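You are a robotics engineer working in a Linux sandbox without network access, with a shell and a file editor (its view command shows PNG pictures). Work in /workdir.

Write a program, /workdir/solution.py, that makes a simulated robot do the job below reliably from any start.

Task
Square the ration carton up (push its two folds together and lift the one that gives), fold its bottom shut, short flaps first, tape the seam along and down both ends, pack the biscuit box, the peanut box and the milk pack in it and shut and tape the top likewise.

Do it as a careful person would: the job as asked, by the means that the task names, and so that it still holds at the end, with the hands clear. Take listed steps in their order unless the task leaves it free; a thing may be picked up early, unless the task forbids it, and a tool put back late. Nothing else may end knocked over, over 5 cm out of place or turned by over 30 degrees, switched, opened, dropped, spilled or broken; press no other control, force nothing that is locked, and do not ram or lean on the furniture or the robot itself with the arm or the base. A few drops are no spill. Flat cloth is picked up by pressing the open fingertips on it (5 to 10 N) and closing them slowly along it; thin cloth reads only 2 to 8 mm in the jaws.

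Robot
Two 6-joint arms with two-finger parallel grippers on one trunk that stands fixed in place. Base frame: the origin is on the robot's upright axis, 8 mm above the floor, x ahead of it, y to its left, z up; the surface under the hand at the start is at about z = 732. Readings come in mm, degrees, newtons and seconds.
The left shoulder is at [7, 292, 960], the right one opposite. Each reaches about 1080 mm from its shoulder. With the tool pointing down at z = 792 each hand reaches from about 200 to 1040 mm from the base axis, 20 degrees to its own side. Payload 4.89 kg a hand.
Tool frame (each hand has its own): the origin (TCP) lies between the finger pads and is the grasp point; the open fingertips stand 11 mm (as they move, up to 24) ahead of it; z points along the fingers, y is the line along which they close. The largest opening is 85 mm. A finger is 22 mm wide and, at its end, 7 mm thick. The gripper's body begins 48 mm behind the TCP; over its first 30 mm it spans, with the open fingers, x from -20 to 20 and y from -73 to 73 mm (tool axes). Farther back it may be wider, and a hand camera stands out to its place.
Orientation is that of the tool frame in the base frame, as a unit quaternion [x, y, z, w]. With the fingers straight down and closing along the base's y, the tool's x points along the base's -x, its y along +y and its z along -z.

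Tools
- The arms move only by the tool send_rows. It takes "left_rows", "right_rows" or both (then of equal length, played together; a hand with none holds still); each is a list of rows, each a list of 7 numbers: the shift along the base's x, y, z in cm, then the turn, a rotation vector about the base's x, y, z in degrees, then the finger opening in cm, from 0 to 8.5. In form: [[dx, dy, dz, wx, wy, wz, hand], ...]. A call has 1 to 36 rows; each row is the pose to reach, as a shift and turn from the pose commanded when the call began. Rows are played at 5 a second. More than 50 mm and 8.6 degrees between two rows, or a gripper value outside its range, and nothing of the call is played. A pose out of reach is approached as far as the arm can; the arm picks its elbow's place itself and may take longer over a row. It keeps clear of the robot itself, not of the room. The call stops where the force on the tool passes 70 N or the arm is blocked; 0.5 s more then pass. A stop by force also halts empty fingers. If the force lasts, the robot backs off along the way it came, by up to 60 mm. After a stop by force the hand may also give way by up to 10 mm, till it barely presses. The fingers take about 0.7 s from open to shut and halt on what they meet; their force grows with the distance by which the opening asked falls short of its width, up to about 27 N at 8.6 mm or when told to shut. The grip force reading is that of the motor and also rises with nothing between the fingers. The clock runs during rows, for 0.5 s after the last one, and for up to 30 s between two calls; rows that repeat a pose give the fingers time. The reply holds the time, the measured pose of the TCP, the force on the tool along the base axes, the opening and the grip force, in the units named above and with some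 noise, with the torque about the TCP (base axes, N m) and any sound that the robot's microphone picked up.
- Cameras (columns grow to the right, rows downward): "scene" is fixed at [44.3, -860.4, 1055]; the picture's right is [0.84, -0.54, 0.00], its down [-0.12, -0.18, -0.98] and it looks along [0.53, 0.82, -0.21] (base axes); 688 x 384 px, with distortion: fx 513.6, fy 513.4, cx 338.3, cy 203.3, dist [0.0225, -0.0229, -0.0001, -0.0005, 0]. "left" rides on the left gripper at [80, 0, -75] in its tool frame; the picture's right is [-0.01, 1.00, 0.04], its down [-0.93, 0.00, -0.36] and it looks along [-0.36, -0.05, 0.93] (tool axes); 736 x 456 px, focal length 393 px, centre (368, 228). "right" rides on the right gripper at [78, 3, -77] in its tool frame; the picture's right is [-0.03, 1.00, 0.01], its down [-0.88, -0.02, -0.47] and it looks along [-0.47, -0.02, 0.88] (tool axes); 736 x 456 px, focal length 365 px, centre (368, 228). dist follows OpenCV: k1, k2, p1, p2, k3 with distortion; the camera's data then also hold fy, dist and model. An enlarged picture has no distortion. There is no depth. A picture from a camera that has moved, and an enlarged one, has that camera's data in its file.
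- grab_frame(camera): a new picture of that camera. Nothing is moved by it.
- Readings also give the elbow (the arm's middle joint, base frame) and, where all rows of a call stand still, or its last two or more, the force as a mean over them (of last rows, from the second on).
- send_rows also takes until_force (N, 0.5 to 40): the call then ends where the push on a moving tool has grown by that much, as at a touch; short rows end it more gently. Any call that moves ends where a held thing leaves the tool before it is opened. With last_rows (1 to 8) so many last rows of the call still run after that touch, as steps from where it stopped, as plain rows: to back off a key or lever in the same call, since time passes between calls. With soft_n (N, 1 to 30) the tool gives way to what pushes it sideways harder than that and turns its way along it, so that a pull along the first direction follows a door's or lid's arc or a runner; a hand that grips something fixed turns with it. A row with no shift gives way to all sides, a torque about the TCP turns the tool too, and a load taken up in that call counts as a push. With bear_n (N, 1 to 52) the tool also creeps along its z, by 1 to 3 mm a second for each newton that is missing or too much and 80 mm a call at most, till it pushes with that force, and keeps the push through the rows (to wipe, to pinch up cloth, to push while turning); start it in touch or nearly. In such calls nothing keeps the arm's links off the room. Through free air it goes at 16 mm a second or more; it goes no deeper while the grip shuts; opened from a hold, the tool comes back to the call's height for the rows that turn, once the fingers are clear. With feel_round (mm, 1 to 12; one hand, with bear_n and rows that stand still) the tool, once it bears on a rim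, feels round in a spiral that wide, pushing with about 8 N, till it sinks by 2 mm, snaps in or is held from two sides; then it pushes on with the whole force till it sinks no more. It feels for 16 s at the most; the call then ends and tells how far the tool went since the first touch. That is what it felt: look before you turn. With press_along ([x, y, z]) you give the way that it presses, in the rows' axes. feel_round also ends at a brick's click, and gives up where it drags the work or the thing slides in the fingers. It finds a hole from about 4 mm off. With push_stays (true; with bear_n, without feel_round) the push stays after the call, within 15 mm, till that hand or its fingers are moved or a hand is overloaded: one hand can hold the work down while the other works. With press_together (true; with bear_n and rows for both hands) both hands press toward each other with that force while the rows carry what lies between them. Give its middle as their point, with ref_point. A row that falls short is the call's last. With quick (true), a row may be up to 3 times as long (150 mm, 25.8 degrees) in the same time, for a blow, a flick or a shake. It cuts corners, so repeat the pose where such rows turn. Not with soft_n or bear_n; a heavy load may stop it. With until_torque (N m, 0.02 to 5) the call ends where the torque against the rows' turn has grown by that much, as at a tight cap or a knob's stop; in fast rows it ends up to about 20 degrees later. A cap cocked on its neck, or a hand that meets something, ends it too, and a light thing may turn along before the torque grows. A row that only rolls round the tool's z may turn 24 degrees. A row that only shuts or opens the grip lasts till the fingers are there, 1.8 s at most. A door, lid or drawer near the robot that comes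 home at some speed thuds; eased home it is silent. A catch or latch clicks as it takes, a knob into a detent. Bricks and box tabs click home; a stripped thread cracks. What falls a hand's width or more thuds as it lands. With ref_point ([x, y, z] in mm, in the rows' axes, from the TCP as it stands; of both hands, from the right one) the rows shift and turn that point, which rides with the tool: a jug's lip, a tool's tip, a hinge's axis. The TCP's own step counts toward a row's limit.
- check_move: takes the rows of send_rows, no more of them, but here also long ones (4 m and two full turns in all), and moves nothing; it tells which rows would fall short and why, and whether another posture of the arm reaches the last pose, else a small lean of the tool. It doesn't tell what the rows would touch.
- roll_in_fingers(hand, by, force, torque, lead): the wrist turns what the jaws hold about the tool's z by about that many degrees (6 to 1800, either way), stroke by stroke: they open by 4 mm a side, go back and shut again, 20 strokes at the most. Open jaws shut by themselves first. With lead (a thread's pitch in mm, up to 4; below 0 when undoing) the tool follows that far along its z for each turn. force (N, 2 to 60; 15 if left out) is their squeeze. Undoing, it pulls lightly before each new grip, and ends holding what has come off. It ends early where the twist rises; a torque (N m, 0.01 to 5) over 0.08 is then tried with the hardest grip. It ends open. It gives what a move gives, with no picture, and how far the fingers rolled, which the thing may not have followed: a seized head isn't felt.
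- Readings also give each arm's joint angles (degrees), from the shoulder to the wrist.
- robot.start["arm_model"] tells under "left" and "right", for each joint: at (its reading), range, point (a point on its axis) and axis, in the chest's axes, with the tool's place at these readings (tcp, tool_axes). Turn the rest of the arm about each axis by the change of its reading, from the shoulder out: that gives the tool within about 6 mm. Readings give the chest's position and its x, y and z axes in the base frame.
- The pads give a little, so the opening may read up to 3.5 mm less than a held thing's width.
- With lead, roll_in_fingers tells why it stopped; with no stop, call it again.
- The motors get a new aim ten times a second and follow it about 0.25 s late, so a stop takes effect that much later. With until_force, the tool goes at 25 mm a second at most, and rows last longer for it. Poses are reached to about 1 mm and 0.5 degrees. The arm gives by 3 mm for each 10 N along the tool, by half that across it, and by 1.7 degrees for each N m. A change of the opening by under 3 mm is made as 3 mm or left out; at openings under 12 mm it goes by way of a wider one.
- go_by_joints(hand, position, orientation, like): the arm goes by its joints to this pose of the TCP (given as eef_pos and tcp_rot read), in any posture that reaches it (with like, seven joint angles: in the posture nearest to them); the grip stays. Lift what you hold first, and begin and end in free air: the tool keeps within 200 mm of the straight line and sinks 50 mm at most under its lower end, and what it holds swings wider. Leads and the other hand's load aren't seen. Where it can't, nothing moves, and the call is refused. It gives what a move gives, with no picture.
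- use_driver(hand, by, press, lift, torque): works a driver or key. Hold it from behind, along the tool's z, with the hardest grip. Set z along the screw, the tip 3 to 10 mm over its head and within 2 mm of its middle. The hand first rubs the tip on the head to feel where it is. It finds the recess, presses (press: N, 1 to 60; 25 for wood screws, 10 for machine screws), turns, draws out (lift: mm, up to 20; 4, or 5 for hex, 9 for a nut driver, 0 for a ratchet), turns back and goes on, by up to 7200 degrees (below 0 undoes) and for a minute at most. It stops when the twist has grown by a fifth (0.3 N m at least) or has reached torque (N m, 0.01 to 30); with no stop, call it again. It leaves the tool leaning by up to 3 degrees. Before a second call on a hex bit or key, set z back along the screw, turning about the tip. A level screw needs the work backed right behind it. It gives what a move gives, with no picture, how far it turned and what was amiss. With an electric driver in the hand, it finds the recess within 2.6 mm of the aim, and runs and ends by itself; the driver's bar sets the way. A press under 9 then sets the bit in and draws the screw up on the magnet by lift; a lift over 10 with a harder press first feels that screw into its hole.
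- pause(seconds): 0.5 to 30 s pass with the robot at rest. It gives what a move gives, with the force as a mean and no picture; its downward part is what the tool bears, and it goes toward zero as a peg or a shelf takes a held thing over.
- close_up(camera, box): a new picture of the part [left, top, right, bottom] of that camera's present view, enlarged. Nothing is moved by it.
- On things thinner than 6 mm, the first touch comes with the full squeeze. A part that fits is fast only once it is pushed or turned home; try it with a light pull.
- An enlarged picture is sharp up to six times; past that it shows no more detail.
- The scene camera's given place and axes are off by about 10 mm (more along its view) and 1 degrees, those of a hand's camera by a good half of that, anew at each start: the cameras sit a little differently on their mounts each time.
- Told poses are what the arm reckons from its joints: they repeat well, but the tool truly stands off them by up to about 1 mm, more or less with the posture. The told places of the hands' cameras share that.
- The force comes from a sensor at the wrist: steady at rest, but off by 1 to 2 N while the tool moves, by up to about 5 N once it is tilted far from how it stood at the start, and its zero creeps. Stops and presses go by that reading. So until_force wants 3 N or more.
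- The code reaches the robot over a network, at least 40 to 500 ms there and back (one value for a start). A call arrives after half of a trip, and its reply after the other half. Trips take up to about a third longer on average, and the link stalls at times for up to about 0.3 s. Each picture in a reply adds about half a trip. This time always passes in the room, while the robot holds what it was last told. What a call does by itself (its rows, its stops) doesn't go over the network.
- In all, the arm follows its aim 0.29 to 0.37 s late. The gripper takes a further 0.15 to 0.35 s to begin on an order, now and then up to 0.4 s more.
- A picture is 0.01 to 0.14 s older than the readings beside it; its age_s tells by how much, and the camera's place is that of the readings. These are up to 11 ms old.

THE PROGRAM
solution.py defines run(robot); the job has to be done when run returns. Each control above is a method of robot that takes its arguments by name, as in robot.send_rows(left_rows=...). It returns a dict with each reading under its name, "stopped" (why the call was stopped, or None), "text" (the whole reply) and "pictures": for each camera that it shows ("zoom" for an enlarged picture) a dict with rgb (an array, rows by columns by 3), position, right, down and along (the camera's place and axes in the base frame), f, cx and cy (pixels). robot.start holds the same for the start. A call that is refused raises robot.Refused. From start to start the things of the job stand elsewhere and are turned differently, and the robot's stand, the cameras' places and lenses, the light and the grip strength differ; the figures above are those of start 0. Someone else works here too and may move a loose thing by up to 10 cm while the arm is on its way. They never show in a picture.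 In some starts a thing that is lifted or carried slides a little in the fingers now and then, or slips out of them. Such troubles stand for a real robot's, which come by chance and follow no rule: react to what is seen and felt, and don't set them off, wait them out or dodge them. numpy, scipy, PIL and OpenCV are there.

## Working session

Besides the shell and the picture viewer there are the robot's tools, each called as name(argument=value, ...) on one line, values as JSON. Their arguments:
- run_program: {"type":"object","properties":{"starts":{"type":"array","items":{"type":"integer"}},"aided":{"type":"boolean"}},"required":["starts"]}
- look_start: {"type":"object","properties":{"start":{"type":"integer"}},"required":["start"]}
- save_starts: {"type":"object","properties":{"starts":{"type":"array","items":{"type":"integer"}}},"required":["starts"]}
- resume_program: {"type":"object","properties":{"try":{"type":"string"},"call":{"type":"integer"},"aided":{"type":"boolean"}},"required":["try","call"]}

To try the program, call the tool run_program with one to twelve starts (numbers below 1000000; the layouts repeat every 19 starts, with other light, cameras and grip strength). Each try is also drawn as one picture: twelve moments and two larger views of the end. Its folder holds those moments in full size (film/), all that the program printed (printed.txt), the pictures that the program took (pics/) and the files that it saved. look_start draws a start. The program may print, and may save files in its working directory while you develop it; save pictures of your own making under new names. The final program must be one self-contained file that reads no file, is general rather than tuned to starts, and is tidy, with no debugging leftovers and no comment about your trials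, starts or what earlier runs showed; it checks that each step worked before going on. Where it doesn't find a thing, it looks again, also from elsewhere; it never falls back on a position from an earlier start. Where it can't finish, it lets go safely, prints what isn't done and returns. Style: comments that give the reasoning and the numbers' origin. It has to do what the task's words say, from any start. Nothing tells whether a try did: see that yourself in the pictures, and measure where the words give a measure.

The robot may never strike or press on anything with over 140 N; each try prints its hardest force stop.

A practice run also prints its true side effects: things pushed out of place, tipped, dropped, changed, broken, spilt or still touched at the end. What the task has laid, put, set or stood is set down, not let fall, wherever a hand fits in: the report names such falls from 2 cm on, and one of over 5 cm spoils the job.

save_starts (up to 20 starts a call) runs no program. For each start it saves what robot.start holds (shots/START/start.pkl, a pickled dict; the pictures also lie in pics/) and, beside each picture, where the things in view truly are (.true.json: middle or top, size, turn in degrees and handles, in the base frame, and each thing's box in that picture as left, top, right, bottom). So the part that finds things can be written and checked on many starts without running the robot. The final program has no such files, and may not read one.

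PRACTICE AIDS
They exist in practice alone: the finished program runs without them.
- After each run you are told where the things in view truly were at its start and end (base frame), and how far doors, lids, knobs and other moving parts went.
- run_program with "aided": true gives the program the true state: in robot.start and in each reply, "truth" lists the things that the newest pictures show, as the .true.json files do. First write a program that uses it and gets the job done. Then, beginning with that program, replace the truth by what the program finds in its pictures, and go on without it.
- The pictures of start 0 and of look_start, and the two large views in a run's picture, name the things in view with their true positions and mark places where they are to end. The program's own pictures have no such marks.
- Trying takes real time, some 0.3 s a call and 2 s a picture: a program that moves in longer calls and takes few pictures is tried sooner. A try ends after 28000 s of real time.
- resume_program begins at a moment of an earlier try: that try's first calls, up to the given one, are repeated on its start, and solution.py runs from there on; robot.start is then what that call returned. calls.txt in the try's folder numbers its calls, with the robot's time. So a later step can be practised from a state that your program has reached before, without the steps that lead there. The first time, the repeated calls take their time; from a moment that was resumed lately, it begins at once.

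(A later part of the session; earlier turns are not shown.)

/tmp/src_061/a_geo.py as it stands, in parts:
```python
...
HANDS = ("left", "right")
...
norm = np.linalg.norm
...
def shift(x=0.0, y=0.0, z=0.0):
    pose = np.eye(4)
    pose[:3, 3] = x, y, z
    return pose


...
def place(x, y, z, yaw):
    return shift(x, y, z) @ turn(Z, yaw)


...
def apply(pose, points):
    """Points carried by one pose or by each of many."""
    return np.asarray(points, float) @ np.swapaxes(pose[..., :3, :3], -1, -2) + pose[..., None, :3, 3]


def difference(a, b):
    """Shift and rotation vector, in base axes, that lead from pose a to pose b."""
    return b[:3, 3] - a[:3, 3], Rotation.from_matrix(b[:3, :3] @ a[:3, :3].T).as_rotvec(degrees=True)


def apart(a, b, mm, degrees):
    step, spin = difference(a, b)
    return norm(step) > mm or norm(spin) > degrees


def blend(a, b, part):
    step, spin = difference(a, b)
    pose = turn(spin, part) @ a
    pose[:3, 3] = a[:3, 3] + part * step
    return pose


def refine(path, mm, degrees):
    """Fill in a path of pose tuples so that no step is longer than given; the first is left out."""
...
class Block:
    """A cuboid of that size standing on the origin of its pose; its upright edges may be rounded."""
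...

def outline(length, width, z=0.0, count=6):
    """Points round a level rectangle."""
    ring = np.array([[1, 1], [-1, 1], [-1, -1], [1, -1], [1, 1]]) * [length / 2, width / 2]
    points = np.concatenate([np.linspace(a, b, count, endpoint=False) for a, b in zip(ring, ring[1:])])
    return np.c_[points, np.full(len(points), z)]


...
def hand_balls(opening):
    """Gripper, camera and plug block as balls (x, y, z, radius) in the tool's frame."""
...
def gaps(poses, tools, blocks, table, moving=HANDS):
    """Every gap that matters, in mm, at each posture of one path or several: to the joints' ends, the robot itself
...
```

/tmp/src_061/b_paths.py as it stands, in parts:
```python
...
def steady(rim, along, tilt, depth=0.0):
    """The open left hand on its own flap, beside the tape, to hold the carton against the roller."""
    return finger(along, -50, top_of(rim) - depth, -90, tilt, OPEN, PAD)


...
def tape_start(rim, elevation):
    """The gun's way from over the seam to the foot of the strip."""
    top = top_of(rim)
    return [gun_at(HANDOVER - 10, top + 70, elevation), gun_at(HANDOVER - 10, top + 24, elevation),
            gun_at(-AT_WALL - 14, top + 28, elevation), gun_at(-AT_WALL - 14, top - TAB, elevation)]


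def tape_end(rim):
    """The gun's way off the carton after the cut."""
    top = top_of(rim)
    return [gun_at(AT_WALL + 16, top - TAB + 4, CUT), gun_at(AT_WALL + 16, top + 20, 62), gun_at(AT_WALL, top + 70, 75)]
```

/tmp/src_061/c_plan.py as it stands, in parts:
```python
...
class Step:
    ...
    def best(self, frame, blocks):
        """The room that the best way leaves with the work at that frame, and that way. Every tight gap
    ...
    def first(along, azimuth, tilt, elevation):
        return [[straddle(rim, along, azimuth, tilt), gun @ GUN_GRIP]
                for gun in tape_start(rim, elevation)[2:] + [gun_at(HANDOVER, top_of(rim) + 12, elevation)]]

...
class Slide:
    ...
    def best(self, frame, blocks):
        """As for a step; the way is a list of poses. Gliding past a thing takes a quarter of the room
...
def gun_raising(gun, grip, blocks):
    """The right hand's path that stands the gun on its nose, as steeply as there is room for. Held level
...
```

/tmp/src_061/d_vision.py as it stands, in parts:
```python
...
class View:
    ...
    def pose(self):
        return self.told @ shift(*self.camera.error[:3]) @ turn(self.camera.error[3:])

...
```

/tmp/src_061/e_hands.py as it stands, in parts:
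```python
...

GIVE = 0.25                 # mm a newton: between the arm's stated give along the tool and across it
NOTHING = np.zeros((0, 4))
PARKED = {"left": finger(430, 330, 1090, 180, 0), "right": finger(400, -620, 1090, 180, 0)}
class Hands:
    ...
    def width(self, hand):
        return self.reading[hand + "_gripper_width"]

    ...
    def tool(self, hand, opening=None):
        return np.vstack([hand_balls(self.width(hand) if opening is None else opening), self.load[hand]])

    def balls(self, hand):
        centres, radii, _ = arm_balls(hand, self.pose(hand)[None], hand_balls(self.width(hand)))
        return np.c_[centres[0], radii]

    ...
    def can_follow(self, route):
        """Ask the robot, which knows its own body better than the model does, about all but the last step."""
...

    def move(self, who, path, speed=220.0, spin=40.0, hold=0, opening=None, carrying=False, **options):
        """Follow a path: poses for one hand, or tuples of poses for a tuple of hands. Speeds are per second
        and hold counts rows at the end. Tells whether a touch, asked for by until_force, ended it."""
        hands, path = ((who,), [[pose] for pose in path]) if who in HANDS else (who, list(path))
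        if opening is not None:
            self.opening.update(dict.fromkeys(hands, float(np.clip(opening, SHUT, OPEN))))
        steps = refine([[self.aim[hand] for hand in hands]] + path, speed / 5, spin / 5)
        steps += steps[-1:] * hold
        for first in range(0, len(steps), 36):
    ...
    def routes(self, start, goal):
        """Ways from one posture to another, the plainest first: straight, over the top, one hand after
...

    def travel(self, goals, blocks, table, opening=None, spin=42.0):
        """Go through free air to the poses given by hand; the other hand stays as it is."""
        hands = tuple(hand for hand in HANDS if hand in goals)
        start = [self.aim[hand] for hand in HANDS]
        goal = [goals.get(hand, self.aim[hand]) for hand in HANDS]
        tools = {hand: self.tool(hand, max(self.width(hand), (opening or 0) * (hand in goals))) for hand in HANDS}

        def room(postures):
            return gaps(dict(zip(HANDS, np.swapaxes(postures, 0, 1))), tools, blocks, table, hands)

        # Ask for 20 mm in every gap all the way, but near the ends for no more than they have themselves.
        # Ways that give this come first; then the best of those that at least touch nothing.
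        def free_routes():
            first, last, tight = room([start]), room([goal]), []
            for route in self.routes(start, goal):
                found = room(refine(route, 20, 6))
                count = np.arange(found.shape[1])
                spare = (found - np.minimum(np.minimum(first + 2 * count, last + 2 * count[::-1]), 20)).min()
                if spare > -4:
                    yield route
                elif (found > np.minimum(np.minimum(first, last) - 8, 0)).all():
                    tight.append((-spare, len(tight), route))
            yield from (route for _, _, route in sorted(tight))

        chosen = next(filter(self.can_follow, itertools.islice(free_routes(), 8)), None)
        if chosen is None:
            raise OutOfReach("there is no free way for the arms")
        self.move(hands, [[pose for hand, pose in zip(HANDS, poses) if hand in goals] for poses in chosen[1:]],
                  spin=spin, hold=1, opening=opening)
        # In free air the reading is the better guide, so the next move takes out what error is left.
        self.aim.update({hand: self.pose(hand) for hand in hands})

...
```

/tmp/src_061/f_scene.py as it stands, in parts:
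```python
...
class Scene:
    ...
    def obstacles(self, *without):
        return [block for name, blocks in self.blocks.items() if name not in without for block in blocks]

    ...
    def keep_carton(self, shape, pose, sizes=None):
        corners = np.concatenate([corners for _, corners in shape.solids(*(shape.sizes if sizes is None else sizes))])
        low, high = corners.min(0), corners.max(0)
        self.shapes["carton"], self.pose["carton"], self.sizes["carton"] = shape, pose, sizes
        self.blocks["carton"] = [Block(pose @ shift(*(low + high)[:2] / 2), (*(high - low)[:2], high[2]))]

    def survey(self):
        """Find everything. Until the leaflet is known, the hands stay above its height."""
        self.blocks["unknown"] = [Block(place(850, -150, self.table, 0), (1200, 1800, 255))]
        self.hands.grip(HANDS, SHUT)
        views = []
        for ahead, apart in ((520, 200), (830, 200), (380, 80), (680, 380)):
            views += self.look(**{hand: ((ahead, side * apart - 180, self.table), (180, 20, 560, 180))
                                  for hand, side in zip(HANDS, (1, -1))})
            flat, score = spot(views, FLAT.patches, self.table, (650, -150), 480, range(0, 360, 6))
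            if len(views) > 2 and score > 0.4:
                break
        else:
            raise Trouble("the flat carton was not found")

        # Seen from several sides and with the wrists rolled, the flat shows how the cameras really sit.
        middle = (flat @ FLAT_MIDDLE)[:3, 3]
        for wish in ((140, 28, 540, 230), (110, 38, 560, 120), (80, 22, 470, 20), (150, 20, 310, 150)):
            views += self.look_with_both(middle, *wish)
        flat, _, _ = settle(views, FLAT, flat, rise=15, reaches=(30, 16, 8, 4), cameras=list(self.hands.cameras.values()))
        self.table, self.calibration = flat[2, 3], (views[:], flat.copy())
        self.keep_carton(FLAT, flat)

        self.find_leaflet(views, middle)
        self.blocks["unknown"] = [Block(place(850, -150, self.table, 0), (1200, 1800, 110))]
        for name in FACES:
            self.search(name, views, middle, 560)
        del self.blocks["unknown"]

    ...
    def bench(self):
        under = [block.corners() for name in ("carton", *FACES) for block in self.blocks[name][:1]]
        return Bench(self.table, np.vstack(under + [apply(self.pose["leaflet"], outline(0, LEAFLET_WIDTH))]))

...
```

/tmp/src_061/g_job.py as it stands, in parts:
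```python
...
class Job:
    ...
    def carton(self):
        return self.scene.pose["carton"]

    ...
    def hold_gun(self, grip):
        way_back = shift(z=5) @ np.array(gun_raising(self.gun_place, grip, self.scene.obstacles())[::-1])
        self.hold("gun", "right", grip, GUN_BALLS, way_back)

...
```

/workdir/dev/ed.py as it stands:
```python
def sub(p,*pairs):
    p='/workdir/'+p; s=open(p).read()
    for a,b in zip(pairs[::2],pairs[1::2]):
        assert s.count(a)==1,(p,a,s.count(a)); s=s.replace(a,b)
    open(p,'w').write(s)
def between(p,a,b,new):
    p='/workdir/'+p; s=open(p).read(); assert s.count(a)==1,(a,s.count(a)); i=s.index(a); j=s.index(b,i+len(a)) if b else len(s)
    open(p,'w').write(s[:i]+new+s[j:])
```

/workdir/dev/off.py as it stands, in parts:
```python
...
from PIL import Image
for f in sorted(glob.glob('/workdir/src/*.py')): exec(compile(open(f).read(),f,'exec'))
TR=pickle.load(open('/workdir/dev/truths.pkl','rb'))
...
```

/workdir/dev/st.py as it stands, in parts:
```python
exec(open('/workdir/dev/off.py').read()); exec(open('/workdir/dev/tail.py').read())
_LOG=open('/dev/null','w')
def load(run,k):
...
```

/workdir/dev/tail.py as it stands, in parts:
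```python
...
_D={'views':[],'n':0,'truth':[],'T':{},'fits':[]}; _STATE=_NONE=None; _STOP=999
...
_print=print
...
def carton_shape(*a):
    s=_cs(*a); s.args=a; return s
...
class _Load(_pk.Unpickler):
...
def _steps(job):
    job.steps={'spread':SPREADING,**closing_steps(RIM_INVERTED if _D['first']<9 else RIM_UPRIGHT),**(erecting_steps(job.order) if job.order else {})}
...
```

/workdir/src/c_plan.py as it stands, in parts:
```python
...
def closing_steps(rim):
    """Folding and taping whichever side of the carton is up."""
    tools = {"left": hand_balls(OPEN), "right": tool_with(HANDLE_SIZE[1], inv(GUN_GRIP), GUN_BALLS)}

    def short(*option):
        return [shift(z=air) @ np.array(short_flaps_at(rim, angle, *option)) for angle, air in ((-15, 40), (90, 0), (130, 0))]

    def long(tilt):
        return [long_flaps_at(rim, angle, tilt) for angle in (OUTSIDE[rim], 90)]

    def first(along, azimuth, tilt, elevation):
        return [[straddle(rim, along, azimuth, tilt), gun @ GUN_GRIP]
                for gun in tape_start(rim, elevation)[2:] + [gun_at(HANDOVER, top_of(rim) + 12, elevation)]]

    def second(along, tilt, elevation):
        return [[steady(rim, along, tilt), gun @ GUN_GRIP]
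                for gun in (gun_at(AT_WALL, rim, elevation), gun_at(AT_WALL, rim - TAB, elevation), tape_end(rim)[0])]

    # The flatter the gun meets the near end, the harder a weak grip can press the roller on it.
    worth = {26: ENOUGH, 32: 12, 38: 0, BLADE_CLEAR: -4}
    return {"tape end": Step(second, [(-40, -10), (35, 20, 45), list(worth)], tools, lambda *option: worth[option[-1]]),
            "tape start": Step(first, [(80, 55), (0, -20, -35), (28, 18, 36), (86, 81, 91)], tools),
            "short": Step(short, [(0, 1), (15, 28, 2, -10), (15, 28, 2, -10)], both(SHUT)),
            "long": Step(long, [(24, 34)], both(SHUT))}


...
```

View /workdir/runs/061_start83/film.png

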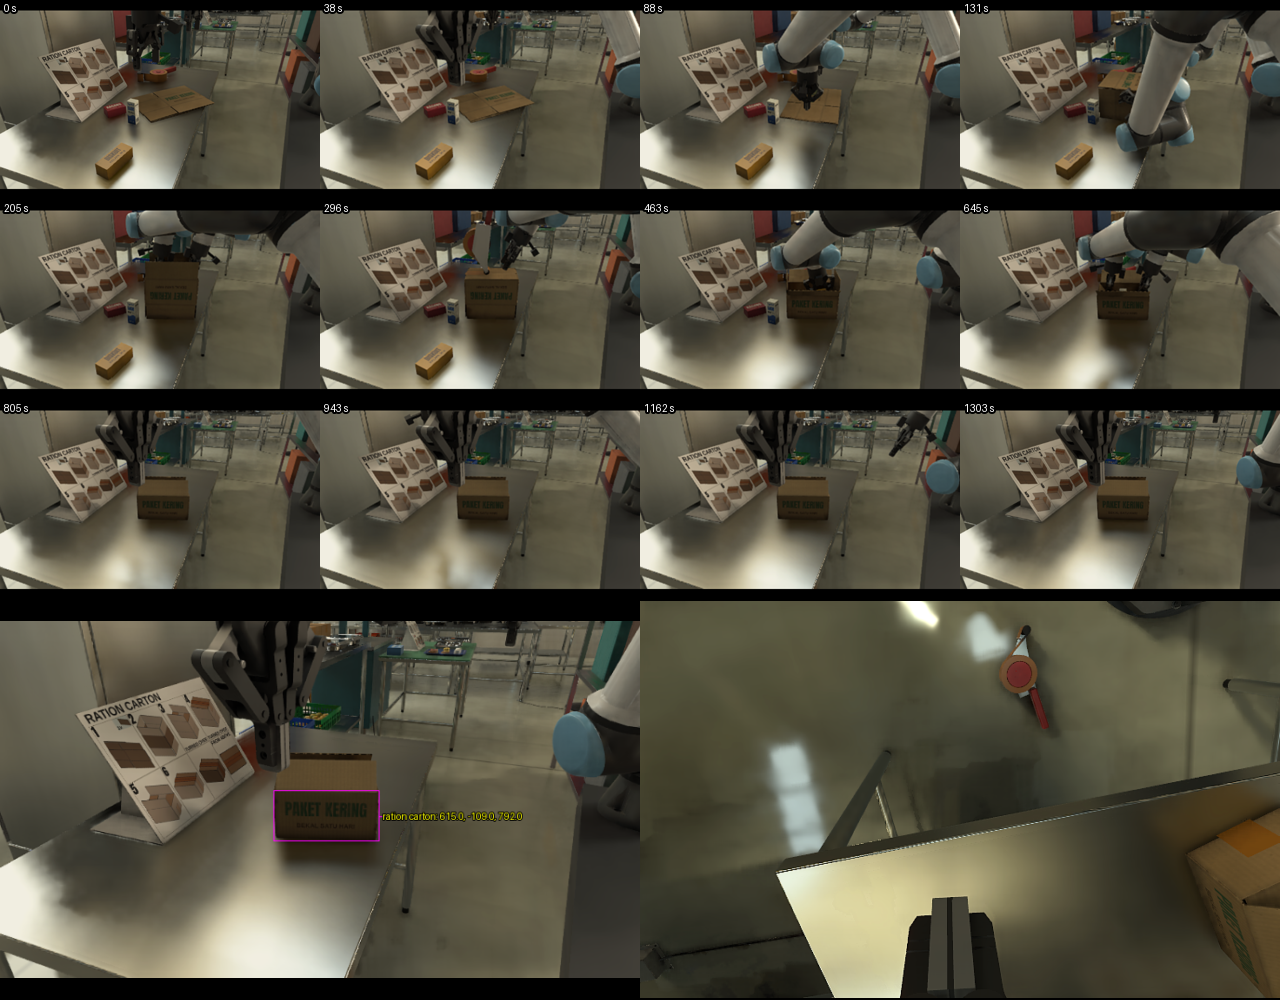

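```bash
cd /workdir && ls -d runs/05[1-9]* runs/06* | while read r; do [ -f $r/state17.pkl ] && echo -n "$(basename $r):$(( ${r##*start} % 19 )) "; done; echo; cat dev/ed.py; cat dev/all.sh; cat dev/t37.py | head -40
```

```text
057_start57:0 057_start60:3 057_start62:5 057_start65:8 057_start66:9 057_start69:12 057_start72:15 057_start74:17 057_start75:18 059_start10:10 061_start105:10 061_start124:10 061_start77:1 061_start78:2 061_start80:4 061_start82:6 061_start83:7 061_start87:11 061_start89:13 061_start90:14 
def sub(p,*pairs):
    p='/workdir/'+p; s=open(p).read()
    for a,b in zip(pairs[::2],pairs[1::2]):
        assert s.count(a)==1,(p,a,s.count(a)); s=s.replace(a,b)
    open(p,'w').write(s)
def between(p,a,b,new):
    p='/workdir/'+p; s=open(p).read(); assert s.count(a)==1,(a,s.count(a)); i=s.index(a); j=s.index(b,i+len(a)) if b else len(s)
    open(p,'w').write(s[:i]+new+s[j:])
export OMP_NUM_THREADS=1; cd /workdir
(python3 $1 0 2 4 6 8 10 12 14 16 18 > /tmp/a.txt 2>&1 & python3 $1 1 3 5 7 9 11 13 15 17 > /tmp/b.txt 2>&1; wait); sort -n /tmp/a.txt /tmp/b.txt
__name__='x'
exec(open('/workdir/dev/tplan.py').read()); exec(open('/workdir/src/d_vision.py').read()); exec(open('/workdir/src/e_hands.py').read())
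bench,flat,gun,leaf,goods=scene(10); rng=np.random.default_rng(1)
for k in range(8):
    A=place(735+rng.normal()*4,-120+rng.normal()*4,749,-68+rng.normal()*2); m0=goods['milk pack']; m=Block(shift(*rng.normal(0,2,2))@m0.pose,m0.size)
    bl=leaflet_blocks(leaf)+list(goods.values())[:2]+[Block(A,(2*END,2*SIDE,2*SPAN))]
    g,p,gun2=plan_raking(gun,m,bl)
    H=Hands.__new__(Hands); H.width=lambda h:32; H.can_follow=lambda r:True; H.pose=lambda h:H.aim[h]
    balls=np.array([(x*40/3,0,25,32) for x in(-1,0,1)]); H.load={'left':NOTHING,'right':np.c_[apply(inv(g),balls[:,:3]),balls[:,3]]}
    H.move=lambda who,path,**k:print(len(path),end=' ')
    up=shift(z=LIFT)@m.pose@g
    for a,b,G in((up,p[0],gun),(up,PARKED['right'],gun),(PARKED['right'],p[0],gun),(shift(z=60)@p[-1],PARKED['right'],gun2),(PARKED['right'],up,gun2),(shift(z=60)@p[-1],up,gun2)):
        H.aim={'left':PARKED['left'],'right':a}
        try: H.travel({'right':b},bl+gun_blocks(G),749)
        except OutOfReach: print('X',end=' ')
    print()
```

```bash
cd /workdir && cat > dev/t38.py <<'E'
# offline: the gun's routes to and from the carton, from saved states
import sys,time
__name__='x'
import glob
exec(''.join(open(f).read() for f in sorted(glob.glob('/workdir/src/*.py')))+open('/workdir/dev/tail.py').read())
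_LOG=open('/dev/null','w')
RUNS={0:'057_start57',3:'057_start60',5:'057_start62',8:'057_start65',9:'057_start66',12:'057_start69',15:'057_start72',17:'057_start74',18:'057_start75',10:'061_start105',1:'061_start77',2:'061_start78',4:'061_start80',6:'061_start82',7:'061_start83',11:'061_start87',13:'061_start89',14:'061_start90'}
def load(run,k):
    u=_Load(open('/workdir/runs/%s/state%02d.pkl'%(run,k),'rb')); u.robot=None; _D['first'],_D['n'],d=u.load()
    job=Job.__new__(Job); job.__dict__.update(d); _D['job']=job; _steps(job); H=job.hands
    H.width=lambda h:22 if h=='right' else 50; H.can_follow=lambda r:True; H.pose=lambda h:H.aim[h]
    return job
if 'lib' not in sys.argv:
  for L in map(int,sys.argv[1:]):
    if L not in RUNS: continue
    out='%d '%L
    for k,rim in((6,RIM_INVERTED),(17,RIM_UPRIGHT)):
        job=load(RUNS[L],k); H,S=job.hands,job.scene; gun=S.pose['gun']; del S.blocks['gun']; job.gun_place=gun; job.hold_gun(GUN_GRIP)
        def move(who,path,**o):
            global out
            i=who.index('right'); P=np.array([p[i] for p in refine([[H.aim[h] for h in who]]+path,44,8.4)])@inv(GUN_GRIP)
            c=apply(P,[(20,0,28)])[:,0]; nose=apply(P,[ROLLER])[:,0,2]-S.table
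            a,b=apply(H.aim['right']@inv(GUN_GRIP),[(20,0,28)])[0],c[-1]; n=np.cross(Z,b-a); n/=norm(n); n*=-np.sign(n[0])
            out+=' | n%d %2ds h%3d/%3d near%4d out%4d'%(len(path),len(P)/5,nose.mean(),nose.max(),((c-a)@n).max(),(c[:,:2]@job.bench.sides[:,:2].T+job.bench.sides[:,2]).max())
        H.move=move
        up=gun_raising(gun,GUN_GRIP,S.obstacles())[-1]; way=job.steps['tape start'].best(job.carton,S.obstacles('carton'))[1]
        t=time.time()
        H.aim={'left':PARKED['left'],'right':up}; S.travel({**PARKED,'right':shift(z=30)@job.carton@tape_start(rim,way[-1])[0]@GUN_GRIP})
        al,ti,_=job.steps['tape end'].best(job.carton,S.obstacles('carton'))[1]; S.keep_carton(carton_shape(rim,90,90),job.carton)
        H.aim={'left':job.carton@steady(rim,al,ti,-40),'right':job.carton@tape_end(rim)[-1]@GUN_GRIP}; S.travel({**PARKED,'right':shift(z=5)@up})
        out+=' %.0fs'%(time.time()-t)
    _print(out)
E
bash dev/all.sh dev/t38.py
```

```text
0  | n3  4s h225/334 near   0 out -10 | n3  4s h204/304 near   0 out -10 0s | n3  4s h189/265 near   0 out -10 | n1  3s h125/178 near   0 out -10 0s
1  | n4  5s h248/405 near 383 out 215 | n4  5s h205/259 near 381 out 215 0s | n4  5s h222/335 near 380 out 215 | n4  5s h187/216 near 381 out 215 0s
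2  | n3  3s h225/334 near   1 out  32 | n3  3s h200/304 near   0 out  32 0s | n3  2s h188/265 near   1 out  32 | n1  2s h122/174 near   0 out  32 0s
3  | n3  3s h225/334 near   0 out  46 | n1  3s h155/241 near   0 out  46 0s | n3  3s h189/265 near   0 out  46 | n1  3s h123/177 near   0 out  46 0s
4  | n4  5s h250/405 near 307 out 139 | n3  3s h202/304 near   0 out -52 0s | n4  5s h219/335 near 302 out 139 | n1  3s h124/177 near   0 out -88 0s
5  | n4  6s h237/405 near 490 out 261 | n4  6s h206/259 near 452 out 261 0s | n4  7s h214/335 near 498 out 261 | n1  3s h123/173 near   0 out -34 0s
6  | n4  5s h247/405 near 435 out 233 | n3  4s h207/304 near   0 out -10 0s | n4  5s h221/335 near 435 out 233 | n1  3s h128/178 near   0 out -40 0s
7  | n4  5s h242/405 near 447 out 219 | n4  4s h224/369 near  10 out -42 0s | n4  5s h217/335 near 461 out 219 | n1  3s h127/177 near   0 out -47 0s
8  | n3  2s h225/334 near   0 out  24 | n3  3s h201/304 near   0 out  24 0s | n3  2s h188/265 near   0 out  24 | n1  3s h123/177 near   0 out  24 0s
9  | n3  3s h225/334 near   0 out -15 | n1  2s h156/240 near   0 out -15 0s | n3  3s h188/265 near   0 out -15 | n1  2s h124/176 near   0 out -15 0s
10  | n4  7s h234/405 near 608 out 422 | n4  6s h206/259 near 563 out 422 0s | n4  7s h211/335 near 625 out 422 | n4  6s h190/209 near 597 out 422 0s
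11  | n3  4s h225/334 near   0 out -38 | n3  4s h204/304 near   0 out -38 0s | n3  4s h189/265 near   0 out -39 | n3  4s h171/235 near   0 out -39 0s
12  | n3  5s h284/404 near   0 out-104 | n3  4s h204/304 near   0 out -89 0s | n3  4s h189/265 near   0 out-108 | n3  4s h171/235 near   0 out -90 0s
13  | n4  5s h249/405 near 277 out 198 | n3  4s h204/304 near   0 out -62 0s | n4  4s h201/275 near   0 out -62 | n3  4s h171/235 near   0 out -62 0s
14  | n3  3s h225/334 near   0 out  66 | n1  3s h156/243 near   0 out  66 0s | n3  3s h188/265 near   0 out  66 | n1  3s h123/178 near   0 out  66 0s
15  | n4  5s h253/405 near 316 out 131 | n1  3s h157/241 near   0 out   6 0s | n4  5s h229/335 near 314 out 131 | n1  2s h124/176 near   0 out   6 0s
17  | n3  3s h225/334 near   0 out  47 | n1  3s h156/243 near   0 out  47 0s | n3  3s h189/265 near   0 out  61 | n1  3s h123/178 near   0 out  61 0s
18  | n3  3s h225/334 near   0 out  11 | n1  3s h156/241 near   0 out  11 0s | n3  3s h188/265 near   0 out  11 | n1  2s h124/176 near   0 out  11 0s
```

```bash
cd /workdir && python3 - <<'E'
import sys; sys.path.insert(0,'dev')
from ed import *
sub('src/e_hands.py',
'''    def travel(self, goals, blocks, table, opening=None, spin=42.0):
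''','''    def carrying_routes(self, start, goal, table):
        """Ways for a hand with a load. Should that slip, it is best low and over the table, so the load keeps
        over the straight line between its two places, and the lowest ways come first."""
        def foot(pose):
            centres = apply(pose, self.load[hand][:, :3])
            return np.append(centres[:, :2].mean(0), (centres[:, 2] - self.load[hand][:, 3]).min())

        def via(part):
            pose = blend(blend(a, b, np.clip(scatter.normal(part, 0.3), 0, 1)), PARKED[hand], max(0, scatter.uniform(-1, 1)))
            low, high = sorted([foot(a)[2], foot(b)[2]])
            x, y, _ = foot(a) + part * (foot(b) - foot(a))
            return shift(*(x, y, max(low, scatter.uniform(low - 60, high + 40))) - foot(pose)) @ pose

        def exposure(path):
            return sum(max(norm(step) / SPEED, norm(twist) / SPIN) * (foot(here)[2] + foot(there)[2] - 2 * table)
                       for here, there in zip(path, path[1:]) for step, twist in [difference(here, there)])

        scatter = np.random.default_rng(0)
        for hand, a, b in zip(HANDS, start, goal):
            if len(self.load[hand]) and apart(a, b, 1, 1):
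                paths = [[a, *map(via, sorted(scatter.uniform(size=2))), b] for _ in range(400)]
                for path in sorted([[a, b]] + paths, key=exposure):
                    yield [start] + [[pose if each == hand else rest for each, rest in zip(HANDS, goal)] for pose in path]

    def travel(self, goals, blocks, table, opening=None):
''',
'''        def room(postures):
            return gaps(dict(zip(HANDS, np.swapaxes(postures, 0, 1))), tools, blocks, table, hands)
''','''        def room(postures):
            return gaps(dict(zip(HANDS, np.swapaxes(postures, 0, 1))), tools, blocks + [over_table(table - 40, 40)], table, hands)
''',
'for route in self.routes(start, goal):','for route in itertools.chain(self.carrying_routes(start, goal, table), self.routes(start, goal)):',
'''for poses in chosen[1:]],
                  spin=spin, hold=1, opening=opening)''','''for poses in chosen[1:]], hold=1, opening=opening)''',
'speed=220.0, spin=40.0, hold=0','speed=SPEED, spin=SPIN, hold=0',
'''GIVE = 0.25 ''','''SPEED, SPIN = 220.0, 40.0   # a second: just under what a row may take
GIVE = 0.25 ''',
'''        return np.vstack([hand_balls(self.width(hand) if opening is None else opening), self.load[hand]])''',
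'''        """The hand and its load as balls. The load may have shifted in the fingers, so it gets 15 mm more."""
        return np.vstack([hand_balls(self.width(hand) if opening is None else opening), self.load[hand] + (0, 0, 0, 15)])''')
sub('src/a_geo.py','''def outline(length''','''def over_table(bottom, height):
    """A layer that spans the whole table, wherever that stands."""
    return Block(place(850, -150, bottom, 0), (1200, 1800, height))


def outline(length''')
sub('src/f_scene.py','Block(place(850, -150, self.table, 0), (1200, 1800, 255))','over_table(self.table, 255)','Block(place(850, -150, self.table, 0), (1200, 1800, 110))','over_table(self.table, 110)')
E
grep -n "over_table" src/*.py | cut -c1-150; grep -n "travel(.*spin" src/*.py
```

```text
src/a_geo.py:151:def over_table(bottom, height):
src/a_geo.py:245:            over_table = (balls[:, :ARM_BALLS, 2] - radii[:ARM_BALLS]).min(1) - table
src/a_geo.py:246:            spare += own + [2 * over_table - 10]        # unlike the loose things, it does not give way
src/e_hands.py:199:            return gaps(dict(zip(HANDS, np.swapaxes(postures, 0, 1))), tools, blocks + [over_table(table - 40, 40)], table, hands)
src/f_scene.py:63:        self.blocks["unknown"] = [over_table(self.table, 255)]
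src/f_scene.py:84:        self.blocks["unknown"] = [over_table(self.table, 110)]
```

```bash
cd /workdir && sed -i 's/def over_table(/def layer(/; s/"""A layer that spans/"""A block that spans/' src/a_geo.py && sed -i 's/over_table(/layer(/' src/e_hands.py src/f_scene.py && sed -i 's/44,8.4/44,8/' dev/t38.py && bash dev/all.sh dev/t38.py; python3 dev/t37.py
```

```text
0  | n4  4s h173/284 near   0 out -10 | n4  7s h194/285 near   0 out -10 3s | n4  4s h142/222 near   0 out -10 | n4  7s h140/185 near   0 out -10 3s
1  | n4  5s h248/405 near 383 out 215 | n4  6s h206/254 near   0 out -26 5s | n4  6s h223/335 near 380 out 215 | n4  7s h151/212 near   0 out -26 4s
2  | n4  2s h185/287 near   2 out  32 | n4  5s h206/254 near   0 out  32 2s | n4  2s h149/221 near   1 out  32 | n4  4s h152/197 near   0 out  32 2s
3  | n4  3s h184/284 near   7 out  46 | n4  6s h199/259 near   0 out  46 2s | n4  4s h129/215 near   0 out  46 | n4  6s h140/197 near   1 out  46 2s
4  | n4  3s h189/287 near   2 out-121 | n4  5s h184/285 near   0 out -52 2s | n4  3s h154/226 near   3 out-121 | n4  6s h139/185 near   0 out -73 2s
5  | n4  5s h187/308 near   0 out -45 | n4  8s h188/285 near   0 out -28 3s | n4  4s h144/243 near   3 out -46 | n4  6s h135/197 near   0 out -10 2s
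6  | n4  6s h249/405 near 435 out 233 | n4  6s h195/285 near   0 out -10 4s | n4  5s h149/248 near   3 out -59 | n4  7s h141/194 near   0 out -19 3s
7  | n4  5s h242/405 near 447 out 219 | n4  6s h185/254 near   0 out -42 4s | n4  4s h148/243 near   0 out -47 | n4  6s h138/194 near   0 out -47 2s
8  | n4  2s h193/287 near   0 out  24 | n4  5s h221/254 near   0 out  24 2s | n4  2s h157/226 near   1 out  24 | n4  5s h150/193 near   0 out  24 2s
9  | n4  3s h191/287 near   0 out -15 | n4  6s h203/259 near   0 out -11 2s | n4  3s h159/222 near   2 out -15 | n4  6s h151/197 near   0 out -15 2s
10  | n4  7s h234/405 near 608 out 422 | n4  5s h219/254 near   0 out -27 5s | n4  3s h154/226 near   0 out -69 | n4  6s h190/209 near 597 out 422 5s
11  | n4  4s h193/297 near   0 out -38 | n4  7s h194/285 near   0 out -38 3s | n4  4s h142/222 near   0 out -39 | n4  7s h140/185 near   0 out -39 2s
12  | n4  4s h216/295 near   0 out -98 | n4  7s h194/254 near   0 out -89 3s | n4  4s h174/232 near   0 out-102 | n4  7s h138/185 near   0 out -90 3s
13  | n4  4s h213/295 near   0 out -62 | n4  7s h196/254 near   0 out -62 4s | n4  4s h187/237 near   0 out -62 | n4  7s h146/187 near   0 out -62 3s
14  | n4  3s h180/284 near   0 out  66 | n4  6s h199/259 near   0 out  66 2s | n4  3s h152/221 near   0 out  66 | n4  6s h141/197 near   2 out  66 2s
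15  | n4  3s h190/287 near   0 out   6 | n4  6s h202/259 near   1 out   6 2s | n4  3s h151/222 near   0 out   6 | n4  6s h150/197 near   0 out   6 2s
17  | n4  3s h188/287 near   0 out  47 | n4  6s h198/259 near   0 out  47 3s | n4  4s h122/215 near   0 out  61 | n4  6s h140/197 near   3 out  61 2s
18  | n4  3s h190/287 near   0 out  11 | n4  6s h203/259 near   0 out  11 2s | n4  3s h152/222 near   1 out  11 | n4  6s h151/197 near   0 out  11 2s
4 4 4 4 4 4 
4 4 4 4 4 4 
4 4 4 4 4 4 
4 4 4 4 4 4 
4 4 4 4 4 4 
4 4 4 4 4 4 
4 4 4 4 4 4 
4 4 4 4 4 4 
```

```bash
cd /workdir && cat > dev/t39.py <<'E'
import sys; sys.argv=['lib']
exec(open('/workdir/dev/t38.py').read())
np.set_printoptions(linewidth=200,suppress=True,precision=0)
for L in(1,6,7,10):
    k,rim=6,RIM_INVERTED
    job=load(RUNS[L],k); H,S=job.hands,job.scene; gun=S.pose['gun']; del S.blocks['gun']; job.gun_place=gun; job.hold_gun(GUN_GRIP)
    R=gun_raising(gun,GUN_GRIP,S.obstacles()); up=R[-1]; way=job.steps['tape start'].best(job.carton,S.obstacles('carton'))[1]
    g=shift(z=30)@job.carton@tape_start(rim,way[-1])[0]@GUN_GRIP
    start,goal=[PARKED['left'],up],[PARKED['left'],g]; tools={h:H.tool(h) for h in HANDS}
    room=lambda p:gaps(dict(zip(HANDS,np.swapaxes(p,0,1))),tools,S.obstacles()+[layer(S.table-40,40)],S.table,('right',))
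    _print(L,len(R),_P(gun),_P(job.carton),list(S.blocks),norm(difference(up,g)[1]),up[:3,2]*100,g[:3,2]*100); first,last=room([start]),room([goal]); _print(first.T,last.T,room(refine([start,goal],20,6)).min(1),sep='\n')
    res=[]
    for r in H.carrying_routes(start,goal,S.table):
        f=room(refine(r,20,6)); c=np.arange(f.shape[1]); s=(f-np.minimum(np.minimum(first+2*c,last+2*c[::-1]),20)).min(1); res.append(s)
    res=np.array(res); _print((res<-4).mean(0)*100, res[res.min(1).argmax()])
E
python3 dev/t39.py
```

```text
1 11 (699.4 -555.9 742.2 31.5) (707.6 -139.5 742.2 166.7) ['carton', 'leaflet', 'biscuit box', 'peanut box', 'milk pack'] 134.8426031664169 [-39. -24. -89.] [ 21.  68. -71.]
[[ 14. 649. 162. 391. 363. 105. 287. 316. 164.  76. 522. 378. 510.  31. 428.]]
[[187. 533.  86. 198. 485. 105. 379. 316.  16. 218. 312. 230. 273. 247. 425.]]
[-53. 533.  84. 198. 277. 105. 189. 316. -29.  70. 312. 228. 273.  40. 425.]
[85.  0.  0.  0.  0.  0.  0.  0. 95.  0.  0.  0.  0.  0.  0.] [  0. 513.  63. 178. 343.  85. 267. 296. -11.  27. 292. 210. 253.  11. 405.]
6 9 (804.0 -587.5 734.5 47.8) (726.0 -174.3 734.5 168.3) ['carton', 'leaflet', 'biscuit box', 'peanut box', 'milk pack'] 149.7093796285228 [-13. -14. -98.] [ 19.  68. -71.]
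[[ 55. 621. 186. 319. 438. 105. 366. 331. 163.  89. 536. 448. 607.  34. 431.]]
[[166. 547.  83. 217. 469. 105. 376. 331.  15. 268. 333. 264. 355. 247. 426.]]
[-34. 547.  83. 217. 297. 105. 207. 331. -32.  91. 333. 264. 355.  42. 426.]
[74.  0.  0.  0.  0.  0.  0.  0. 96.  0.  0.  0.  0.  0.  0.] [  5. 527.  63. 197. 342.  85. 247. 311. -13.  68. 313. 244. 335.  14. 406.]
7 9 (871.2 -551.3 735.1 74.6) (621.3 -197.0 735.1 -151.3) ['carton', 'leaflet', 'biscuit box', 'peanut box', 'milk pack'] 135.4141966614308 [ -5. -18. -98.] [-24.  67. -70.]
[[ 26. 641. 183. 252. 439. 105. 362. 330. 199.  51. 579. 287. 362.  34. 428.]]
[[121. 578.  96. 382. 343. 105. 293. 330.  18. 336. 366. 263. 191. 247. 425.]]
[-39. 578.  96. 271. 268. 105. 162. 330. -21.  52. 366. 208. 189.  43. 425.]
[71.  0.  0.  0.  0.  0.  0.  0. 92.  0.  0.  0.  0.  0.  0.] [  6. 513.  76. 232. 291.  85. 226. 310.  -4.  26. 346. 205. 171.  14. 405.]
10 7 (942.3 -322.7 749.2 2.3) (748.0 -81.3 749.2 162.7) ['carton', 'leaflet', 'biscuit box', 'peanut box', 'milk pack'] 115.42492769000546 [   9.    0. -100.] [ 26.  66. -71.]
[[ 18. 646. 214. 492. 458. 105. 336. 302. 135. 172. 418. 453. 332.  34. 425.]]
[[141. 564.  94. 163. 487. 105. 382. 302.  17. 311. 264. 274. 196. 247. 422.]]
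[  1. 564.  94. 163. 403. 105. 303. 302. -37. 179. 264. 274. 195.  43. 422.]
[83.  0.  0.  0.  0.  0.  0.  0. 96.  0.  0.  0.  0.  0.  0.] [ -2. 544.  73. 143. 372.  85. 287. 282. -18. 152. 244. 254. 176.  14. 399.]
```

```bash
cd /workdir && python3 - <<'E'
import sys; sys.path.insert(0,'dev')
from ed import *
between('src/e_hands.py','        def via(part):','    def travel(','''        def path():
            ends = np.array([foot(a), foot(b)])
            along, turned, risen = np.sort(scatter.uniform((0, -0.2, -0.5), (1, 1.2, 1.5), (3, 3)).clip(0, 1), axis=0).T
            feet = ends[0] + np.c_[along, along, risen] * (ends[1] - ends[0])
            feet[:, 2] += scatter.uniform(0, 50) * (feet[:, 2] > ends[:, 2].max() - 20)
            poses = [blend(blend(a, b, part), PARKED[hand], max(0, scatter.uniform(-2, 1))) for part in turned]
            return [a, *[shift(*point - foot(pose)) @ pose for point, pose in zip(feet, poses)], b]

        def exposure(poses):
            return sum(max(norm(step) / SPEED, norm(twist) / SPIN) * (foot(here)[2] + foot(there)[2] - 2 * table)
                       for here, there in zip(poses, poses[1:]) for step, twist in [difference(here, there)])

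        scatter = np.random.default_rng(0)
        for hand, a, b in zip(HANDS, start, goal):
            if len(self.load[hand]) and apart(a, b, 1, 1):
                for poses in sorted([[a, b]] + [path() for _ in range(300)], key=exposure):
                    route = [[pose if each == hand else rest for each, rest in zip(HANDS, goal)] for pose in poses]
                    yield [start] + route[1:]

''')
E
bash dev/all.sh dev/t38.py
```

```text
0  | n4  4s h179/322 near   0 out -13 | n4  7s h157/259 near   1 out -10 1s | n4  4s h135/219 near   2 out -25 | n4  7s h119/183 near   5 out -10 1s
1  | n4  4s h251/305 near   5 out -57 | n4  6s h186/294 near   0 out -26 2s | n4  4s h147/230 near   0 out -32 | n4  6s h154/220 near   0 out -26 2s
2  | n4  2s h179/315 near   1 out  -3 | n4  4s h189/259 near   0 out  32 1s | n4  2s h146/238 near   1 out   0 | n4  4s h146/189 near   0 out  32 1s
3  | n4  3s h170/307 near   0 out  32 | n4  5s h186/259 near   0 out  46 1s | n4  3s h139/238 near   0 out  30 | n4  6s h145/219 near   0 out  46 1s
4  | n4  4s h157/315 near   0 out-134 | n4  6s h151/252 near   0 out -64 1s | n4  3s h139/243 near   0 out-134 | n4  5s h123/182 near   0 out -86 1s
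5  | n4  6s h140/303 near   0 out -40 | n4  8s h154/259 near   0 out -36 2s | n4  5s h106/258 near   0 out -54 | n4  6s h119/181 near   3 out -20 1s
6  | n4  6s h249/405 near 435 out 233 | n4  7s h186/294 near   0 out -15 4s | n4  4s h159/229 near   0 out -79 | n4  7s h120/183 near   8 out -29 1s
7  | n4  4s h244/291 near  10 out -74 | n4  6s h155/259 near   0 out -47 2s | n4  4s h166/218 near   0 out -51 | n4  5s h126/182 near   2 out -47 2s
8  | n4  2s h194/288 near   0 out   5 | n4  4s h195/254 near   0 out  24 1s | n4  2s h145/253 near   0 out  18 | n4  5s h131/183 near   1 out  24 1s
9  | n4  3s h166/315 near   2 out -47 | n4  6s h188/258 near   0 out -15 1s | n4  3s h145/238 near   0 out -47 | n4  6s h151/219 near   0 out -15 1s
10  | n4  7s h234/405 near 608 out 422 | n4  5s h200/298 near   0 out -37 3s | n4  4s h138/236 near   0 out -91 | n4  6s h190/209 near 597 out 422 3s
11  | n4  5s h138/304 near   0 out -34 | n4  5s h182/254 near   0 out -38 1s | n4  5s h111/235 near   0 out -32 | n4  6s h123/182 near   0 out -38 1s
12  | n4  5s h120/304 near   0 out -84 | n4  7s h172/271 near   0 out -97 1s | n4  5s h102/235 near   0 out -86 | n4  6s h121/182 near   0 out-102 1s
13  | n4  5s h124/304 near   0 out -50 | n4  8s h169/297 near   0 out -62 1s | n4  4s h171/246 near   0 out -56 | n4  7s h135/217 near   0 out -62 2s
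14  | n4  3s h179/307 near   0 out  30 | n4  6s h185/288 near   0 out  66 1s | n4  3s h139/238 near   0 out  31 | n4  6s h147/219 near   0 out  66 1s
15  | n4  4s h170/315 near   3 out -19 | n4  6s h188/258 near   2 out   6 1s | n4  4s h135/219 near   3 out -14 | n4  5s h128/183 near   0 out   6 1s
17  | n4  3s h172/307 near   0 out  21 | n4  5s h164/251 near   0 out  47 1s | n4  3s h144/238 near   0 out  39 | n4  6s h145/219 near   0 out  61 1s
18  | n4  3s h169/315 near   2 out -17 | n4  6s h190/259 near   1 out  11 1s | n4  3s h141/250 near   2 out -16 | n4  6s h150/219 near   0 out  11 1s
```

```bash
cd /workdir && python3 - <<'E'
import sys; sys.path.insert(0,'dev')
from ed import *
sub('src/e_hands.py','''                    route = [[pose if each == hand else rest for each, rest in zip(HANDS, goal)] for pose in poses]
                    yield [start] + route[1:]
''','''                    yield [[pose if each == hand else blend(*ends, part) for each, *ends in zip(HANDS, start, goal)]
                           for pose, part in zip(poses, np.linspace(0, 1, len(poses)))]
''',
'scatter.uniform((0, -0.2, -0.5), (1, 1.2, 1.5), (3, 3))','scatter.uniform((0, -0.5, -0.5), (1, 1.5, 1.5), (3, 3))','scatter.uniform(-2, 1)','scatter.uniform(-5, 1)','range(300)','range(500)')
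E
bash dev/all.sh dev/t38.py; sed -i 's/in(1,6,7,10)/in(6,10)/' dev/t39.py; python3 dev/t39.py
```

```text
0  | n4  4s h151/315 near   0 out -16 | n4  5s h126/260 near   0 out -10 2s | n4  4s h126/250 near   0 out -16 | n4  5s h104/190 near   0 out -10 2s
1  | n4  5s h187/300 near   1 out -46 | n4  4s h149/254 near   0 out -26 3s | n4  5s h145/231 near   1 out -41 | n4  5s h114/219 near   0 out -26 3s
2  | n4  2s h183/309 near   0 out   0 | n4  3s h155/258 near   1 out  32 2s | n4  2s h143/240 near   0 out   0 | n4  2s h128/188 near   1 out  32 2s
3  | n4  3s h155/306 near   0 out  33 | n4  4s h158/258 near   0 out  46 2s | n4  3s h127/237 near   0 out  31 | n4  4s h114/219 near   0 out  46 1s
4  | n4  4s h153/315 near   0 out-134 | n4  5s h128/251 near   0 out -55 2s | n4  4s h136/231 near   2 out-142 | n4  4s h104/178 near   0 out-106 3s
5  | n4  5s h130/304 near  13 out -75 | n4  5s h150/251 near   0 out -45 2s | n4  5s h102/227 near   2 out -68 | n4  5s h112/232 near   0 out -12 1s
6  | n4  5s h207/299 near   0 out -67 | n4  4s h152/253 near   0 out -37 3s | n4  5s h164/230 near   0 out -67 | n4  5s h108/190 near   0 out -38 3s
7  | n4  4s h167/330 near   1 out -68 | n4  5s h119/259 near   0 out -47 2s | n4  4s h139/261 near   2 out -67 | n4  5s h 94/176 near   0 out -47 2s
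8  | n4  2s h202/311 near   0 out  -3 | n4  3s h141/269 near   0 out  24 2s | n4  2s h161/241 near   0 out  -3 | n4  3s h133/188 near   0 out  24 1s
9  | n4  3s h178/305 near   0 out -52 | n4  4s h164/258 near   0 out -15 2s | n4  3s h143/235 near   0 out -51 | n4  4s h119/219 near   0 out -15 1s
10  | n4  7s h234/405 near 608 out 422 | n4  3s h158/252 near   0 out -56 5s | n4  3s h155/241 near   0 out -97 | n4  5s h119/188 near   0 out -63 2s
11  | n4  4s h151/315 near   0 out -49 | n4  4s h153/254 near   0 out -38 2s | n4  4s h126/250 near   0 out -48 | n4  4s h120/188 near   0 out -39 2s
12  | n4  5s h118/304 near   0 out -83 | n4  5s h131/263 near   0 out-111 2s | n4  5s h 99/227 near   0 out -85 | n4  5s h102/179 near   0 out-104 2s
13  | n4  5s h118/304 near   0 out -46 | n4  5s h131/263 near   0 out -62 2s | n4  5s h169/246 near   0 out -52 | n4  5s h108/217 near   0 out -62 4s
14  | n4  4s h151/297 near   0 out  40 | n4  4s h137/288 near   0 out  66 2s | n4  3s h124/237 near   0 out  33 | n4  4s h114/219 near   0 out  66 2s
15  | n4  3s h177/305 near   0 out -23 | n4  4s h164/258 near   0 out   6 2s | n4  3s h144/235 near   0 out -20 | n4  4s h131/188 near   0 out   6 1s
17  | n4  3s h156/295 near   0 out  20 | n4  4s h146/261 near   0 out  47 2s | n4  3s h126/228 near   0 out  42 | n4  4s h103/205 near   0 out  61 2s
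18  | n4  3s h177/305 near   0 out -20 | n4  4s h163/258 near   0 out  11 2s | n4  3s h127/237 near   1 out -15 | n4  4s h116/219 near   0 out  11 1s
6 9 (804.0 -587.5 734.5 47.8) (726.0 -174.3 734.5 168.3) ['carton', 'leaflet', 'biscuit box', 'peanut box', 'milk pack'] 149.7093796285228 [-13. -14. -98.] [ 19.  68. -71.]
[[ 55. 621. 186. 319. 438. 105. 366. 331. 163.  89. 536. 448. 607.  34. 431.]]
[[166. 547.  83. 217. 469. 105. 376. 331.  15. 268. 333. 264. 355. 247. 426.]]
[-34. 547.  83. 217. 297. 105. 207. 331. -32.  91. 333. 264. 355.  42. 426.]
[81.  0.  0.  0.  0.  0.  0.  0. 74.  0.  0.  0.  0.  0.  0.] [  5. 527.  61. 197. 342.  85. 259. 311.  -1.  70. 313. 244. 335.  21. 406.]
10 7 (942.3 -322.7 749.2 2.3) (748.0 -81.3 749.2 162.7) ['carton', 'leaflet', 'biscuit box', 'peanut box', 'milk pack'] 115.42492769000546 [   9.    0. -100.] [ 26.  66. -71.]
[[ 18. 646. 214. 492. 458. 105. 336. 302. 135. 172. 418. 453. 332.  34. 425.]]
[[141. 564.  94. 163. 487. 105. 382. 302.  17. 311. 264. 274. 196. 247. 422.]]
[  1. 564.  94. 163. 403. 105. 303. 302. -37. 179. 264. 274. 195.  43. 422.]
[72.  0.  0.  0.  0.  0.  0.  0. 72.  0.  0.  0.  0.  0.  0.] [  3. 544.  68. 143. 390.  85. 305. 282.  -9. 149. 244. 254. 176.  14. 402.]
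```

```bash
cd /workdir && python3 - <<'E'
import sys; sys.path.insert(0,'dev')
from ed import *
sub('src/e_hands.py','def free_routes():','def free(routes):',
'for route in itertools.chain(self.carrying_routes(start, goal, table), self.routes(start, goal)):','for route in routes:',
'''        chosen = next(filter(self.can_follow, itertools.islice(free_routes(), 8)), None)
''','''        kinds = (self.carrying_routes(start, goal, table), self.routes(start, goal))
        chosen = next((route for routes in kinds for route in itertools.islice(free(routes), 8) if self.can_follow(route)), None)
''')
E
python3 dev/t38.py 10 6; time python3 dev/t37.py; sed -n '/^409 /,$p' runs/061_start80/log.txt | grep -v " T/\| t[0-9]* " | head -12 | cut -c1-220; ls runs/061_start80/pics | wc -l; cat dev/vs.py; cat dev/off.py | head -50
```

```text
10  | n4  4s h183/307 near   0 out-102 | n4  3s h158/252 near   0 out -56 5s | n4  3s h155/241 near   0 out -97 | n4  5s h119/188 near   0 out -63 2s
6  | n4  5s h207/299 near   0 out -67 | n4  4s h152/253 near   0 out -37 3s | n4  5s h164/230 near   0 out -67 | n4  5s h108/190 near   0 out -38 3s
4 4 4 4 4 4 
4 4 4 4 4 4 
4 4 4 4 4 4 
4 4 4 4 4 4 
4 4 4 4 4 4 
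4 4 4 4 4 4 
4 4 4 4 4 4 
4 4 4 4 4 4 
409 # PRINT Letting go, because the load slipped from the fingers.
415 = MOVED red tape gun (array([ 694., -524.,  770.]), 62.0, 0) -> (array([ 624., -566.,  791.]), 55.0, 90)
416 # fit locate_carton/put_in_order/persist (624.6 -197.0 740.9 -152.1) [91.7 89.9 89.8 49.4 46.9] 0.86 from (624.5 -197.0 740.9 -152.2)
420 = W- B - - 90 90 T 88 88 45 48
420 # spot find_leaflet/put_in_order/persist (905.5 -267.9 740.9 3.0) 0.76
423 = W- B - - - - T 88 88 45 48 C[590, -136, 799] y28.0 t90
426 = W- B 89 89 90 90 T 88 88 45 48
426 # spot <genexpr>/search/find_again (617.8 -558.9 740.9 50.0) 0.58
426 # spot <genexpr>/search/find_again (587.8 -570.9 740.9 80.0) 0.66
429 = W- B - - - - T - - - - C[590, -136, 799] y28.0 t90
432 = W- B 89 - 90 90 T 88 88 45 48
435 = W- B - - - - T 88 - - 48
534
"""vs.py RUN N...: the views taken at those call numbers."""
import sys; exec(open('/workdir/dev/off.py').read())
ns=list(map(int,sys.argv[2:])); cams,V=load_views('runs/'+sys.argv[1],lambda r:r['n'] in ns)
draw(V,[],cols=2 if len(V)<5 else 3,w=560 if len(V)<5 else 480)
"""Offline helpers: exec the sources, load saved views, draw models."""
import os,sys,glob,json,pickle,time,re
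from PIL import Image
for f in sorted(glob.glob('/workdir/src/*.py')): exec(compile(open(f).read(),f,'exec'))
TR=pickle.load(open('/workdir/dev/truths.pkl','rb'))
TR[8].setdefault('ration carton',dict(centre=[331,-156,742],yaw=-62))
def picture(p):
    c=json.load(open(p[:-4]+'.json')); c['rgb']=np.array(Image.open(p).convert('RGB')); return c
def balls_of(rd):
    class R: start=rd
    h=Hands(R); return np.vstack([h.balls(k) for k in HANDS])
def old_views(d):
    log=pickle.load(open(d+'/log.pkl','rb')); cams={h:Camera() for h in HANDS}; V=[]
    for f in sorted(glob.glob(d+'/pics/*_[lr]*.png')):
        n,h=os.path.basename(f)[:-4].split('_'); V.append(View(cams[h],picture(f),balls_of([r for r in log[:int(n)+1] if 'left_eef_pos' in r][-1])))
    return cams,V
def load_views(d,pick=lambda r:True,calibrated=True):
    cams={h:Camera() for h in HANDS}; V=[]
    D=pickle.load(open(d+'/views.pkl','rb'))
    for h in HANDS:
        cams[h].casts=list(D['casts'][h])
        if calibrated: cams[h].error=D['error'][h]
    files=sorted(glob.glob(d+'/pics/*_[lr]*.png'),key=lambda f:int(os.path.basename(f).split('_')[0]))[-len(D['views']):]
    for r,f in zip(D['views'],files):
        assert r['hand'] in f
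        if pick(r):
            v=View(cams[r['hand']],picture(f),r['balls']); v.r=r; V.append(v)
    return cams,V
def true_pose(s,k):
    T=TR[s%19]; z=T['milk pack']['foot_top_z'][0]
    if k not in T: return None
    P=place(*T[k]['centre'][:2],z,T[k]['yaw'])
    return P@turn(Z,90)@shift(-96.5) if k=='leaflet' else P
def err(P,Q,period=360):
    if Q is None: return '[%d %d %d]'%(P[0,3],P[1,3],yaw_of(P))
    D=inv(Q)@P; return '(%.1f %.1f %.1f %.1f)'%(*D[:3,3],wrap(yaw_of(D),period))
def draw(views,solids,out='/workdir/dev/m.png',cols=3,w=620,marks=True):
    ims=[]
    for v in views:
        im=np.ascontiguousarray((255*(v.rgb/255)**0.8*(0.55+0.45*v.free[...,None])).astype(np.uint8))
        for group in (solids(v) if callable(solids) else solids):
            for c,P in group:
                if ((P-v.told[:3,3])@v.told[:3,2]).min()>20: cv2.polylines(im,[cv2.convexHull((v.project(P)*16).astype(np.int32))],True,(0,255,255),1,cv2.LINE_AA,4)
            m=outline_marks(v,group,4) if marks else None
            if m:
                for p,s in zip(m[2],m[3]): cv2.circle(im,tuple(map(int,np.round(p))),2,(0,255,0) if s>0.08 else (255,0,255),-1)
        if hasattr(v,'r'): cv2.putText(im,'%d %s'%(v.r['n'],v.r['tag']),(4,18),0,0.6,(255,255,0),2)
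        ims.append(cv2.resize(im,(w,w*456//736),interpolation=cv2.INTER_AREA))
    ims+=[0*ims[0]]*(-len(ims)%cols)
    Image.fromarray(np.vstack([np.hstack(ims[i:i+cols]) for i in range(0,len(ims),cols)])).save(out)
real	4m13.719s
user	4m10.404s
sys	0m1.889s
```

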